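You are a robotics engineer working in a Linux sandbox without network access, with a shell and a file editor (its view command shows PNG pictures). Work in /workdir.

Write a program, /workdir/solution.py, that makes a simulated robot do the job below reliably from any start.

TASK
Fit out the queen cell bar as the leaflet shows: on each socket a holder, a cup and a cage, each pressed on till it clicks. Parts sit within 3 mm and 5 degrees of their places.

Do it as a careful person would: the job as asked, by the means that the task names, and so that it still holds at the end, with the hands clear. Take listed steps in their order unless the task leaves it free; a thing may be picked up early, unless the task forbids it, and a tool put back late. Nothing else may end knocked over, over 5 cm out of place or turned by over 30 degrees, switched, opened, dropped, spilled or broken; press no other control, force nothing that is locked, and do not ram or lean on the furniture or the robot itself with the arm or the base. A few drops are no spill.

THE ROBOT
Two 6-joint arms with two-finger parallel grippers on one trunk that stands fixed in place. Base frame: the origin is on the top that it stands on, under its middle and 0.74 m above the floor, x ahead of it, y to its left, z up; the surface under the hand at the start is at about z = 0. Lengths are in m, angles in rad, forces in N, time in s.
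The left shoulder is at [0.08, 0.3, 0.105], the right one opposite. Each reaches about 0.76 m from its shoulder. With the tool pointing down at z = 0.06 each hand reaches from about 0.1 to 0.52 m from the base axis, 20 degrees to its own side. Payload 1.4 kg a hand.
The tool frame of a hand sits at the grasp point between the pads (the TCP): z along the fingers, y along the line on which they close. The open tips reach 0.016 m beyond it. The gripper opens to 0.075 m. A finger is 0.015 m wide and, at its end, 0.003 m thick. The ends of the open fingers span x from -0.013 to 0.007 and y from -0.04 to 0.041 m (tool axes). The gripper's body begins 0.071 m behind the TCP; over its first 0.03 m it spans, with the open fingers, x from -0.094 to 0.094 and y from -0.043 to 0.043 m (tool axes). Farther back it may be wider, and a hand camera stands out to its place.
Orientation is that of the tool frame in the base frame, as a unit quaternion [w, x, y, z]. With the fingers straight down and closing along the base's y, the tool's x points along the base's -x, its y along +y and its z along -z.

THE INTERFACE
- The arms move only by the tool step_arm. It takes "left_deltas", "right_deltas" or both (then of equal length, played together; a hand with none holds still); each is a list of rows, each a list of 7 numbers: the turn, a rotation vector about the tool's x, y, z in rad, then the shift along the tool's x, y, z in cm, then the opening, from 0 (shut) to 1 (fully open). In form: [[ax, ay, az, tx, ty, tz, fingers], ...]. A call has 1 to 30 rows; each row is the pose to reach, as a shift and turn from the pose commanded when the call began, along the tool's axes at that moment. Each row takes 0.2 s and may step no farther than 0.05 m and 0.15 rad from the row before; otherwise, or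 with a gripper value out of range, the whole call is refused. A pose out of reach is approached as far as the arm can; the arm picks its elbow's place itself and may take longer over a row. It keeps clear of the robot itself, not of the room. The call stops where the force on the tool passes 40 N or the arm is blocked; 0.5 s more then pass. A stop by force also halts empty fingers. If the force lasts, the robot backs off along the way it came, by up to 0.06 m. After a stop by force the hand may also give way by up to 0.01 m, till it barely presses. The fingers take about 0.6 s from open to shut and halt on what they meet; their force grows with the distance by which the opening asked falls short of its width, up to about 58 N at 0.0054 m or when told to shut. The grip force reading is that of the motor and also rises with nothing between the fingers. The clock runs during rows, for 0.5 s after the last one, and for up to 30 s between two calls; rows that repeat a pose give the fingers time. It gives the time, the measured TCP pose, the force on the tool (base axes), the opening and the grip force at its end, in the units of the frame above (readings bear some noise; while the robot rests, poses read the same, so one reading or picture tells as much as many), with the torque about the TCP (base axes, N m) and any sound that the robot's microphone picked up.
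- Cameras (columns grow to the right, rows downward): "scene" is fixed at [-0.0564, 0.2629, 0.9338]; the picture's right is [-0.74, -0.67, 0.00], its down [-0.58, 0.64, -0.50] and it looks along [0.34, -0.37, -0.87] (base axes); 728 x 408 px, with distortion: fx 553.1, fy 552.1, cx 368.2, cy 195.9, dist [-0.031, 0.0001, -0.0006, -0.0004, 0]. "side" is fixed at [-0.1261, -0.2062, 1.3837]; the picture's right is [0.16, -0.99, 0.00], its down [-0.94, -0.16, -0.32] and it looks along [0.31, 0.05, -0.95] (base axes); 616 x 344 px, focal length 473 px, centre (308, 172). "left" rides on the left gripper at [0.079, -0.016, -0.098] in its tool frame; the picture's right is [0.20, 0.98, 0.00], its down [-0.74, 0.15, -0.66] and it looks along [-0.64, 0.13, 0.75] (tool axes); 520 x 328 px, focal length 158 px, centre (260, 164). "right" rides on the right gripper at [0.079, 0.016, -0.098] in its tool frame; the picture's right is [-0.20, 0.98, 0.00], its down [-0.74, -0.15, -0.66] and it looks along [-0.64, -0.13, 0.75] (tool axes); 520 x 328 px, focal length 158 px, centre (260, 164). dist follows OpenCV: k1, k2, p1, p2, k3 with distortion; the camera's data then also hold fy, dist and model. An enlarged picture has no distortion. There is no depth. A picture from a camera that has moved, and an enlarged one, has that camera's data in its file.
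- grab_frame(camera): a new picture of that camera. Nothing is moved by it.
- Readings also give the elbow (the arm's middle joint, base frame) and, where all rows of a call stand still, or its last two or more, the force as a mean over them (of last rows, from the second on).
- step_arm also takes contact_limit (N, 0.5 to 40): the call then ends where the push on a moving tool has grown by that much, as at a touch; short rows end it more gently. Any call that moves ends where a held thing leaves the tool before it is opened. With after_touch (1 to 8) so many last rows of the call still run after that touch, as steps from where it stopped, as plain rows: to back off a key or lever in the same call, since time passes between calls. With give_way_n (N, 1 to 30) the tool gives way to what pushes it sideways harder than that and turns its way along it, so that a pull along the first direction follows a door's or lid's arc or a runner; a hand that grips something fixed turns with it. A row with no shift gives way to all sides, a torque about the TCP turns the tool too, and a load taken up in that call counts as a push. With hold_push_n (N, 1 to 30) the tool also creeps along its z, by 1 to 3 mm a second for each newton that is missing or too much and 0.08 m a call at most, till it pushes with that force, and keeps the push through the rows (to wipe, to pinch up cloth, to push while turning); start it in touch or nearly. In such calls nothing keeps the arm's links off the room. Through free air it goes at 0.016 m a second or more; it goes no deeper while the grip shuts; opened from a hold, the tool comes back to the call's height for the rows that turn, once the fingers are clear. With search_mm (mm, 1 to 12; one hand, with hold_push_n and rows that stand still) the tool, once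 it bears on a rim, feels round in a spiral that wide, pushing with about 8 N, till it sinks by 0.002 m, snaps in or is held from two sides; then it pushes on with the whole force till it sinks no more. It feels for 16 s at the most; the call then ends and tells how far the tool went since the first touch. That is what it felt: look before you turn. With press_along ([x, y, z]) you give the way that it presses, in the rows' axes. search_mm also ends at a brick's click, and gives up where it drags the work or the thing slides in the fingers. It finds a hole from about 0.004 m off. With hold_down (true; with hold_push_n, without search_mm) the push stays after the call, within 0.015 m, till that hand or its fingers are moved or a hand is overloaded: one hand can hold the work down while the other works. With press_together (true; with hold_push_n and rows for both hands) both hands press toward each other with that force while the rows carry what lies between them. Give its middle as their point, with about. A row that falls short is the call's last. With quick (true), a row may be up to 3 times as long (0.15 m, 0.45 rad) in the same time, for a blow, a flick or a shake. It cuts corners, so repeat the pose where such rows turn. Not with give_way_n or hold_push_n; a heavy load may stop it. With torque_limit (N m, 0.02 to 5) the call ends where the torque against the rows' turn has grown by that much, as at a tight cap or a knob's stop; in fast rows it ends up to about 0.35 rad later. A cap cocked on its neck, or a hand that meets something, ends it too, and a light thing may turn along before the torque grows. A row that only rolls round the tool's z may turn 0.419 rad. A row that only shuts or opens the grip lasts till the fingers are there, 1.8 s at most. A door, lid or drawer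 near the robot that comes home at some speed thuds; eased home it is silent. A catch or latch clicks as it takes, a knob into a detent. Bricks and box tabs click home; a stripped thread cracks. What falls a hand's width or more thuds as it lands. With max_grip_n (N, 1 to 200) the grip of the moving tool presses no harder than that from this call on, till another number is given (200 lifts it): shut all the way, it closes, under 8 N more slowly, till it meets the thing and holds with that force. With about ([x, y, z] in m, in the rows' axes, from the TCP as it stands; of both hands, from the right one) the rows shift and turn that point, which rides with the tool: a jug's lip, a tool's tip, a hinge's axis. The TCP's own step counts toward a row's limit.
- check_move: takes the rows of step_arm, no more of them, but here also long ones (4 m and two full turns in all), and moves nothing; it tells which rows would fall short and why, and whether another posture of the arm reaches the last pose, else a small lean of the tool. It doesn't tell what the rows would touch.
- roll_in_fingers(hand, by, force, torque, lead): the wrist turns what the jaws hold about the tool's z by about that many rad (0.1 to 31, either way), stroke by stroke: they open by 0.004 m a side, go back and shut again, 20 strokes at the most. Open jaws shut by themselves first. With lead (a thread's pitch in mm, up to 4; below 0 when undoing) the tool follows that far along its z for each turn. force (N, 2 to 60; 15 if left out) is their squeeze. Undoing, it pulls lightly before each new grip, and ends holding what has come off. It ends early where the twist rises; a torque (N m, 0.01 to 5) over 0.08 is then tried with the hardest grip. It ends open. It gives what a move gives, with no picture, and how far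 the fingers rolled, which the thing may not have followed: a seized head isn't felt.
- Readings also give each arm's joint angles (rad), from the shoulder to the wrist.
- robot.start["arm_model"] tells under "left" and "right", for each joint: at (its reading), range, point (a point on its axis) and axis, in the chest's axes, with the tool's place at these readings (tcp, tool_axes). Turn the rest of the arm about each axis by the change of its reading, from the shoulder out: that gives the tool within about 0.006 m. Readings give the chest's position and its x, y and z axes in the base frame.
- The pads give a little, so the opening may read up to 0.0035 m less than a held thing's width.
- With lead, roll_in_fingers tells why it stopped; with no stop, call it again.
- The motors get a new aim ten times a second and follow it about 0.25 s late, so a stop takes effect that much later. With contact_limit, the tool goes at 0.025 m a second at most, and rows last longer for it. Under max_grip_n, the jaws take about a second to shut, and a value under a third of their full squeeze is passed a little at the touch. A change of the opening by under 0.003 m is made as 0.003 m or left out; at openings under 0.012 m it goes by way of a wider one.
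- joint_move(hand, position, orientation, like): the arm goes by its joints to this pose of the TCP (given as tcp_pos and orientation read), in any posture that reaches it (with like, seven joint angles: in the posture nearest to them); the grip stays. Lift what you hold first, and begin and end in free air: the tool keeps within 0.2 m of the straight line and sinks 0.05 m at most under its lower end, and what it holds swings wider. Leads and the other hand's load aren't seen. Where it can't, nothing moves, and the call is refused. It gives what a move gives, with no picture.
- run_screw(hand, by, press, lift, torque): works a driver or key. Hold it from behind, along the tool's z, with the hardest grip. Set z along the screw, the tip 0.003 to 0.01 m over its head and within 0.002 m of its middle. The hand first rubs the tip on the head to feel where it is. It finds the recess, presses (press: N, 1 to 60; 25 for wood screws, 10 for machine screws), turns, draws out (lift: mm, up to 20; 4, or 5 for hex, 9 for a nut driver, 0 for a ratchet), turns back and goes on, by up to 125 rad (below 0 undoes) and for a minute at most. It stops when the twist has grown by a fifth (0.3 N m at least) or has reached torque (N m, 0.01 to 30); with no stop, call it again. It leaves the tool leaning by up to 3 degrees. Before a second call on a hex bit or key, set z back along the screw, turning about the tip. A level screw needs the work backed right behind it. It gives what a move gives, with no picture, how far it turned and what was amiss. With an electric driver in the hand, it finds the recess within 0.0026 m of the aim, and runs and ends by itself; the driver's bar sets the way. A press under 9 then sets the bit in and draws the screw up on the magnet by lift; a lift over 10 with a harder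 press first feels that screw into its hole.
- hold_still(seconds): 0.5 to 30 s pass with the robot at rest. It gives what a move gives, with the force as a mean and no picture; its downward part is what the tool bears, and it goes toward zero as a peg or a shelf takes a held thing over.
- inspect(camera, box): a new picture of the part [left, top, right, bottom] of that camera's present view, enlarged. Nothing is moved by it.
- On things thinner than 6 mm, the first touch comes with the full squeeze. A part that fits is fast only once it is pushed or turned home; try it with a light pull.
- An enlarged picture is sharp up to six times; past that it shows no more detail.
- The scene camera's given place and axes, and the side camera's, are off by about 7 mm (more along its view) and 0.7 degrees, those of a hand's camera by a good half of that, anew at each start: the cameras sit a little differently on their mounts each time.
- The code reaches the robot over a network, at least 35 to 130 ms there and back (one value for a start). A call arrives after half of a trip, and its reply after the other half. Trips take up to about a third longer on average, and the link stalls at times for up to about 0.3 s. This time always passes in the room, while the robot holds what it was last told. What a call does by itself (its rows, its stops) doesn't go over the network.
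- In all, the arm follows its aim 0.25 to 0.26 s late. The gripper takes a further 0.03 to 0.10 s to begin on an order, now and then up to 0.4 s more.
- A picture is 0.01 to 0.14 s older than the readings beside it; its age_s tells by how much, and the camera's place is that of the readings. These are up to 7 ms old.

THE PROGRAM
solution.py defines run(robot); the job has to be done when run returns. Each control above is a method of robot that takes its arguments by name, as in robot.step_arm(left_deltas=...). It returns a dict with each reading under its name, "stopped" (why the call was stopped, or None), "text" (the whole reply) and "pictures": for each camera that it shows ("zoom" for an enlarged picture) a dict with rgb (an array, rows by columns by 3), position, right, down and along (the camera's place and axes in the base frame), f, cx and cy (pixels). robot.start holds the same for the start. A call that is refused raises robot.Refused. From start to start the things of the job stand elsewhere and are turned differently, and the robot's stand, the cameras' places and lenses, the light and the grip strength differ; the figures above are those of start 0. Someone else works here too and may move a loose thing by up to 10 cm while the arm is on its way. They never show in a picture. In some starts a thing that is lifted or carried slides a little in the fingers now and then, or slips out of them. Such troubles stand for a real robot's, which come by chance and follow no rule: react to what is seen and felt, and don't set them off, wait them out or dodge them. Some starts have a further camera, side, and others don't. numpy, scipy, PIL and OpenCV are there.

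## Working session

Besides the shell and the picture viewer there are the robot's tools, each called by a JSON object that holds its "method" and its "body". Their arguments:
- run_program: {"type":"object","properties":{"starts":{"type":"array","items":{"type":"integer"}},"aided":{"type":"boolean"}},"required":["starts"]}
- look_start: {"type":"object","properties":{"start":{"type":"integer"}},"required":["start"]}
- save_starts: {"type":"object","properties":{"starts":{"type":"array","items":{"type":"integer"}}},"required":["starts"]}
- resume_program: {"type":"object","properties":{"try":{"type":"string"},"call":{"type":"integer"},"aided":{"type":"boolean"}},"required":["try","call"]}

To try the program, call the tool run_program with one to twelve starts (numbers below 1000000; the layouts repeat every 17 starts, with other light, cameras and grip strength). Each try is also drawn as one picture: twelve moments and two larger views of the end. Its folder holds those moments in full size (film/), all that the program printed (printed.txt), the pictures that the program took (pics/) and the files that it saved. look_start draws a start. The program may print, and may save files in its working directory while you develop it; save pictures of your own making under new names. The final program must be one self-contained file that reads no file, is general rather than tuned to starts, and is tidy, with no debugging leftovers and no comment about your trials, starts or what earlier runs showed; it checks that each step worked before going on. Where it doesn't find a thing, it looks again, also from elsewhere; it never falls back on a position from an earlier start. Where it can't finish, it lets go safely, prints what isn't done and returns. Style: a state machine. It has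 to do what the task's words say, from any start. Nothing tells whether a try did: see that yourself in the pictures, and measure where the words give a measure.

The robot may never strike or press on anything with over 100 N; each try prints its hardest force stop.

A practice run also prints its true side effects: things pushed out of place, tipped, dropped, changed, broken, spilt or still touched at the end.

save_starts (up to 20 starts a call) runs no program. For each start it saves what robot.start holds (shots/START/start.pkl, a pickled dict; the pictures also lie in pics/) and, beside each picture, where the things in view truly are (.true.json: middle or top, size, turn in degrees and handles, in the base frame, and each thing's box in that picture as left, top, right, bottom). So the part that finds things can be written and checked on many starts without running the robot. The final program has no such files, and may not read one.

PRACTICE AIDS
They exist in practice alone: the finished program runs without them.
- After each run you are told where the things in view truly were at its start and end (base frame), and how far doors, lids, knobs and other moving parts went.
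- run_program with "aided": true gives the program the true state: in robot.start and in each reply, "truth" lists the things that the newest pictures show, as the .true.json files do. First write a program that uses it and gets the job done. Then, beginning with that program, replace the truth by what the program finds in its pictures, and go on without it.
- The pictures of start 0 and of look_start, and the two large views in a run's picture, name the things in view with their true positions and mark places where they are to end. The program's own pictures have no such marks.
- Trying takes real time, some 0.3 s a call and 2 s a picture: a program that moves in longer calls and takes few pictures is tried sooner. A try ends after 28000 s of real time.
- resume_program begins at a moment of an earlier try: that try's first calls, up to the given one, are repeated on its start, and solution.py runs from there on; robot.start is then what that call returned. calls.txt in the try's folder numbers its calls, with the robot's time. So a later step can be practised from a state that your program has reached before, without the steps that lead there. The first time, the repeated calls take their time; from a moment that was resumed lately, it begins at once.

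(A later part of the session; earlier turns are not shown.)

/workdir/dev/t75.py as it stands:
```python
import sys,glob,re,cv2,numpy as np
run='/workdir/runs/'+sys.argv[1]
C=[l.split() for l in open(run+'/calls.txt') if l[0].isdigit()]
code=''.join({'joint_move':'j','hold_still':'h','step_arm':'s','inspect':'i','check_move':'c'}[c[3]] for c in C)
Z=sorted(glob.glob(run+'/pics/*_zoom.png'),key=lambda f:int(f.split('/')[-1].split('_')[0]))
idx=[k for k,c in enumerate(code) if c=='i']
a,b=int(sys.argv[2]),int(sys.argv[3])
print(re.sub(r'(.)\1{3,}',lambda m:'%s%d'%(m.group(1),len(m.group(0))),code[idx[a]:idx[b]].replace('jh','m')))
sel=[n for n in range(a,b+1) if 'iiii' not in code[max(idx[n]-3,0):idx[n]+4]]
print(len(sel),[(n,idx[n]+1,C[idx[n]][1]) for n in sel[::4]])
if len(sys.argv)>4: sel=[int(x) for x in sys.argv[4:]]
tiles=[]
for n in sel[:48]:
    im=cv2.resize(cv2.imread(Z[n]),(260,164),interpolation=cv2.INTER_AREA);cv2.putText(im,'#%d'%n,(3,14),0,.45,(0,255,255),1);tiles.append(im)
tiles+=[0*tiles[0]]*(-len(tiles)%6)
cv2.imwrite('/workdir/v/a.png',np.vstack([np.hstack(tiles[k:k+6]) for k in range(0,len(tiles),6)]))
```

View /workdir/v/a.png

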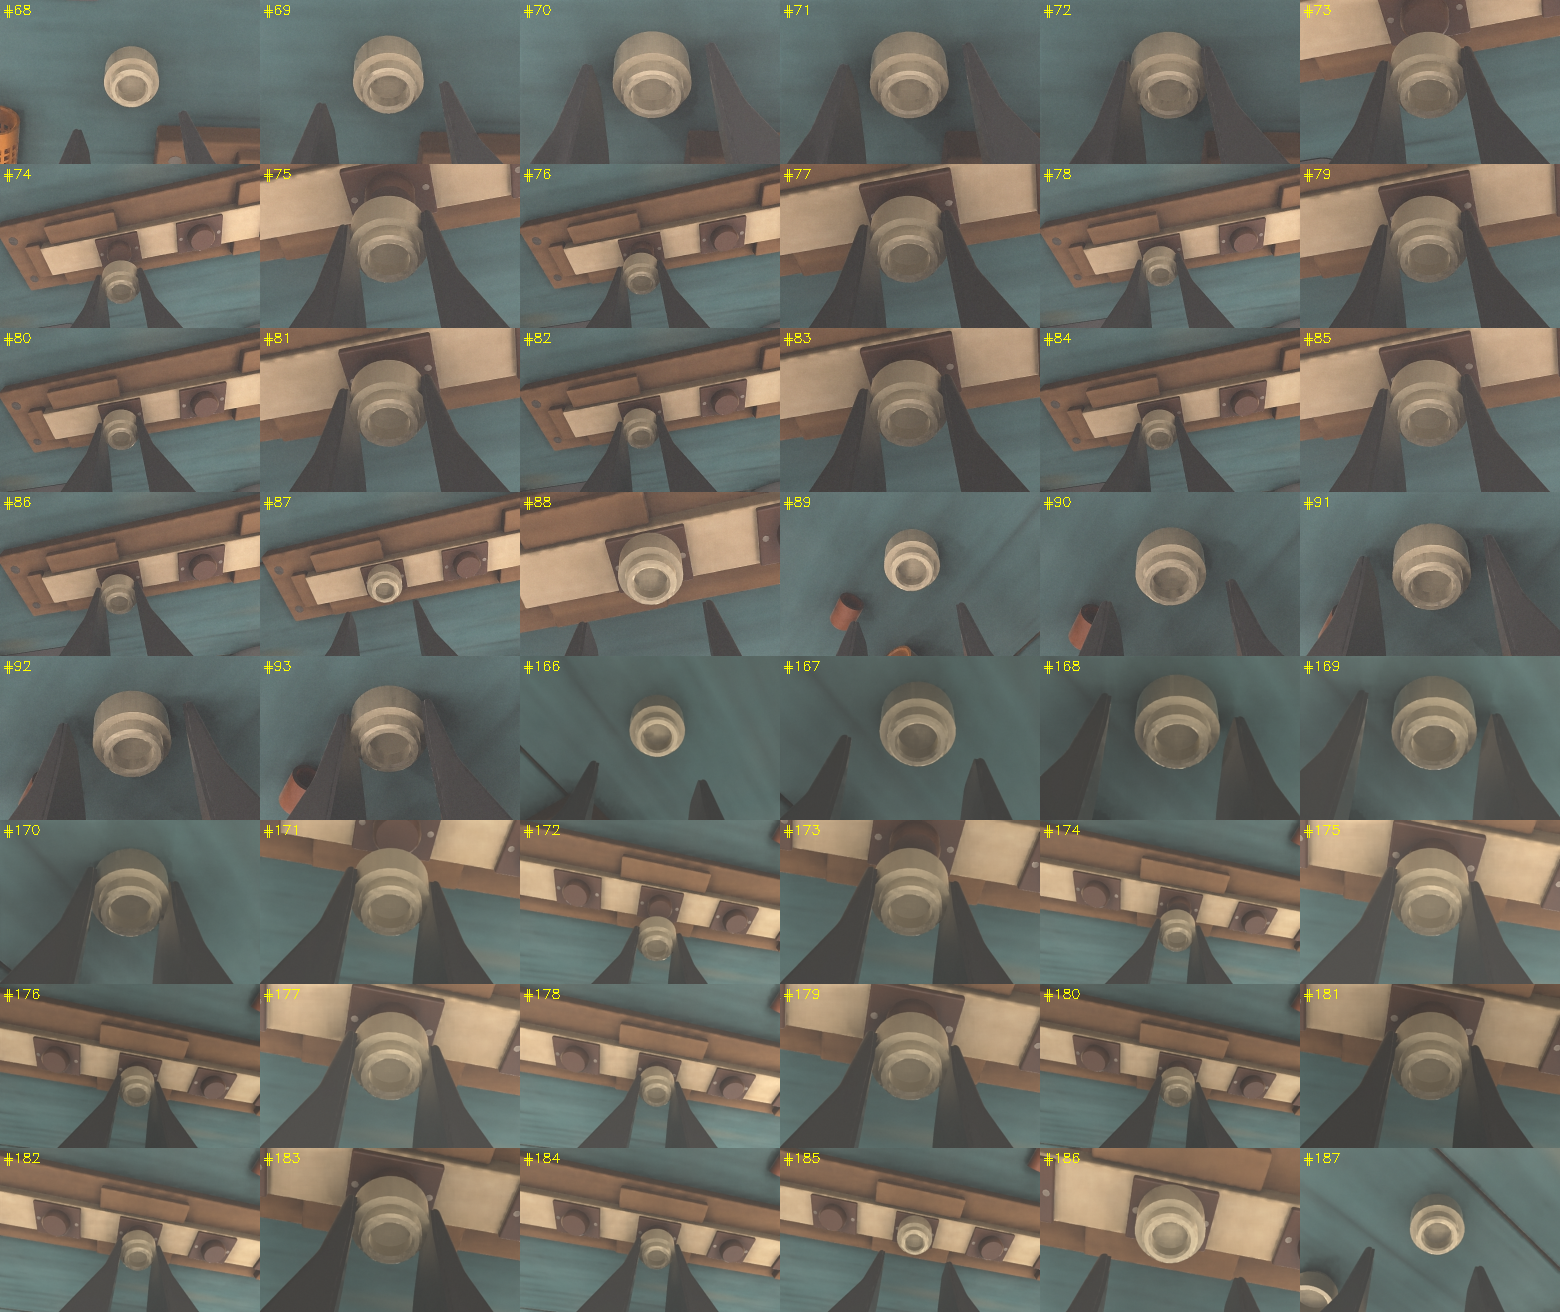

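```bash
cd /workdir; python3 dev/t75.py 040_start46 283 354; cp v/a.png v/d46.png; python3 dev/t75.py 040_start51 186 352 >/dev/null; python3 - <<'E'
import cv2,glob,numpy as np
F=sorted(glob.glob('/workdir/runs/040_start51/film/*.png'))
ims=[cv2.imread(f) for f in F];print(ims[0].shape)
t=[]
for f,im in zip(F,ims):
    im=cv2.resize(im,(480,270),interpolation=cv2.INTER_AREA);cv2.putText(im,f.split('/')[-1],(3,14),0,.45,(0,255,255),1);t.append(im)
cv2.imwrite('/workdir/v/d51.png',np.vstack([np.hstack(t[k:k+3]) for k in range(0,12,3)]))
E
```

```text
ic34sjjmimmim4immmismsmmsjmimmimmmim5imsmmmsmimim4immmismsmmmsmimmimmmim4imsmmmsjjmimim4immmissim12smmmsjmimmimmmim5issimmmjjm9smmmsjjjmimim4immmissimmmjjmiimmiimmiim11im4smmmssim11imimmimiccjmiimiimiim13imimimiccjmiimiimmmiim13imimimiccjmiimiimiim9smmi
72 [(283, 1969, '1646.8'), (287, 2030, '1674.0'), (291, 2066, '1708.0'), (295, 2098, '1736.5'), (299, 2133, '1770.7'), (303, 2167, '1801.4'), (307, 2218, '1851.0'), (311, 2275, '1905.0'), (315, 2305, '1931.5'), (319, 2317, '1939.6'), (323, 2382, '1998.9'), (327, 2399, '2010.0'), (331, 2407, '2014.4'), (335, 2441, '2042.9'), (339, 2454, '2050.3'), (343, 2490, '2080.8'), (347, 2505, '2090.2'), (351, 2513, '2094.6')]
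(400, 640, 3)
```

View /workdir/v/d46.png

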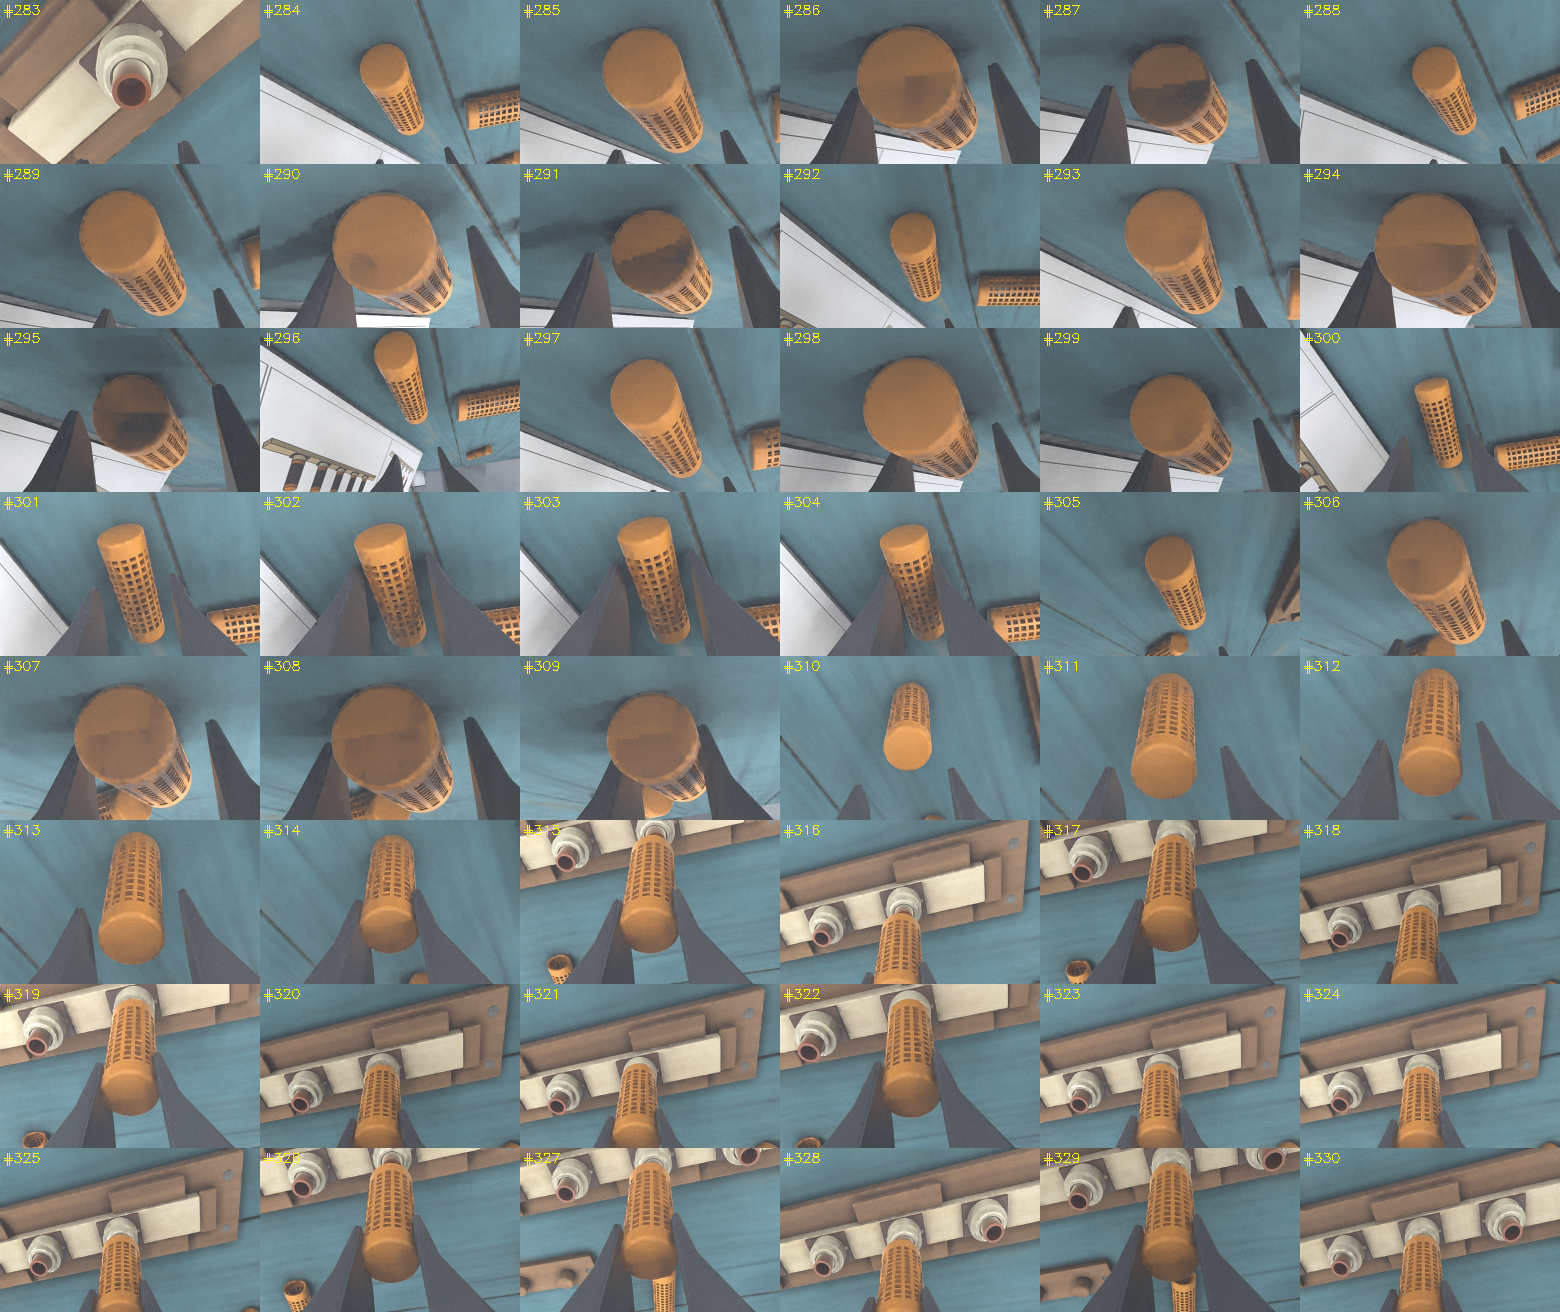

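View /workdir/v/d51.png

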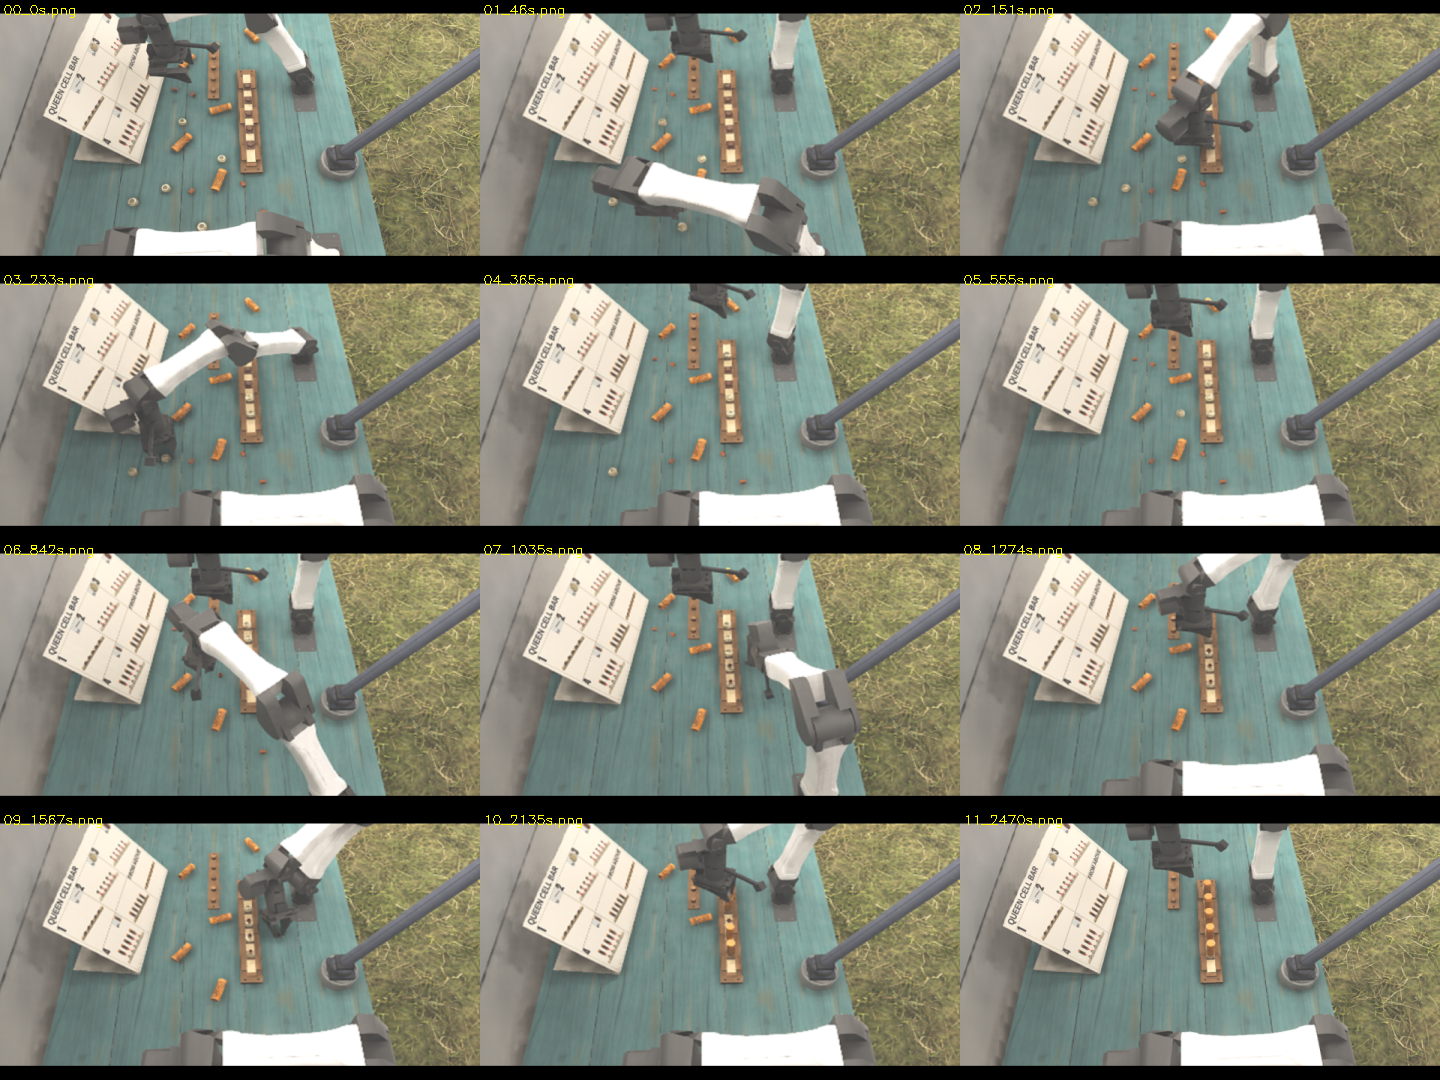

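```bash
cd /workdir; md5sum solution.py final_v2.py runs/040_start4[2-9]/solution.py runs/040_start5[0-3]/solution.py | awk '{print $1}' | sort | uniq -c; cat runs/040_start*/printed.txt | sed -E 's/(holder|cup|cage)/PART/' | cut -c1-90 | sort | uniq -c | sort -rn; grep -c "Not done" runs/040_start*/printed.txt | grep -v ":0"
```

```text
     14 b2fb4c3538c32097c3699aaa9b6d4486
     14 No PART shows where one was expected.
      9 A grip on a PART didn't succeed.
      7 A PART that shifted in the fingers or wouldn't go on is set down, to be taken anew.
      1 The step 'grasp' was cut short: stopped in row 3 (right hand): the held thing left the too
      1 The step 'carry' was cut short: stopped (right hand): the held thing left the tool; the co
      1 The step 'approach' was cut short: it found no way there; nothing moved
      1 A PART slipped out of the fingers.
```

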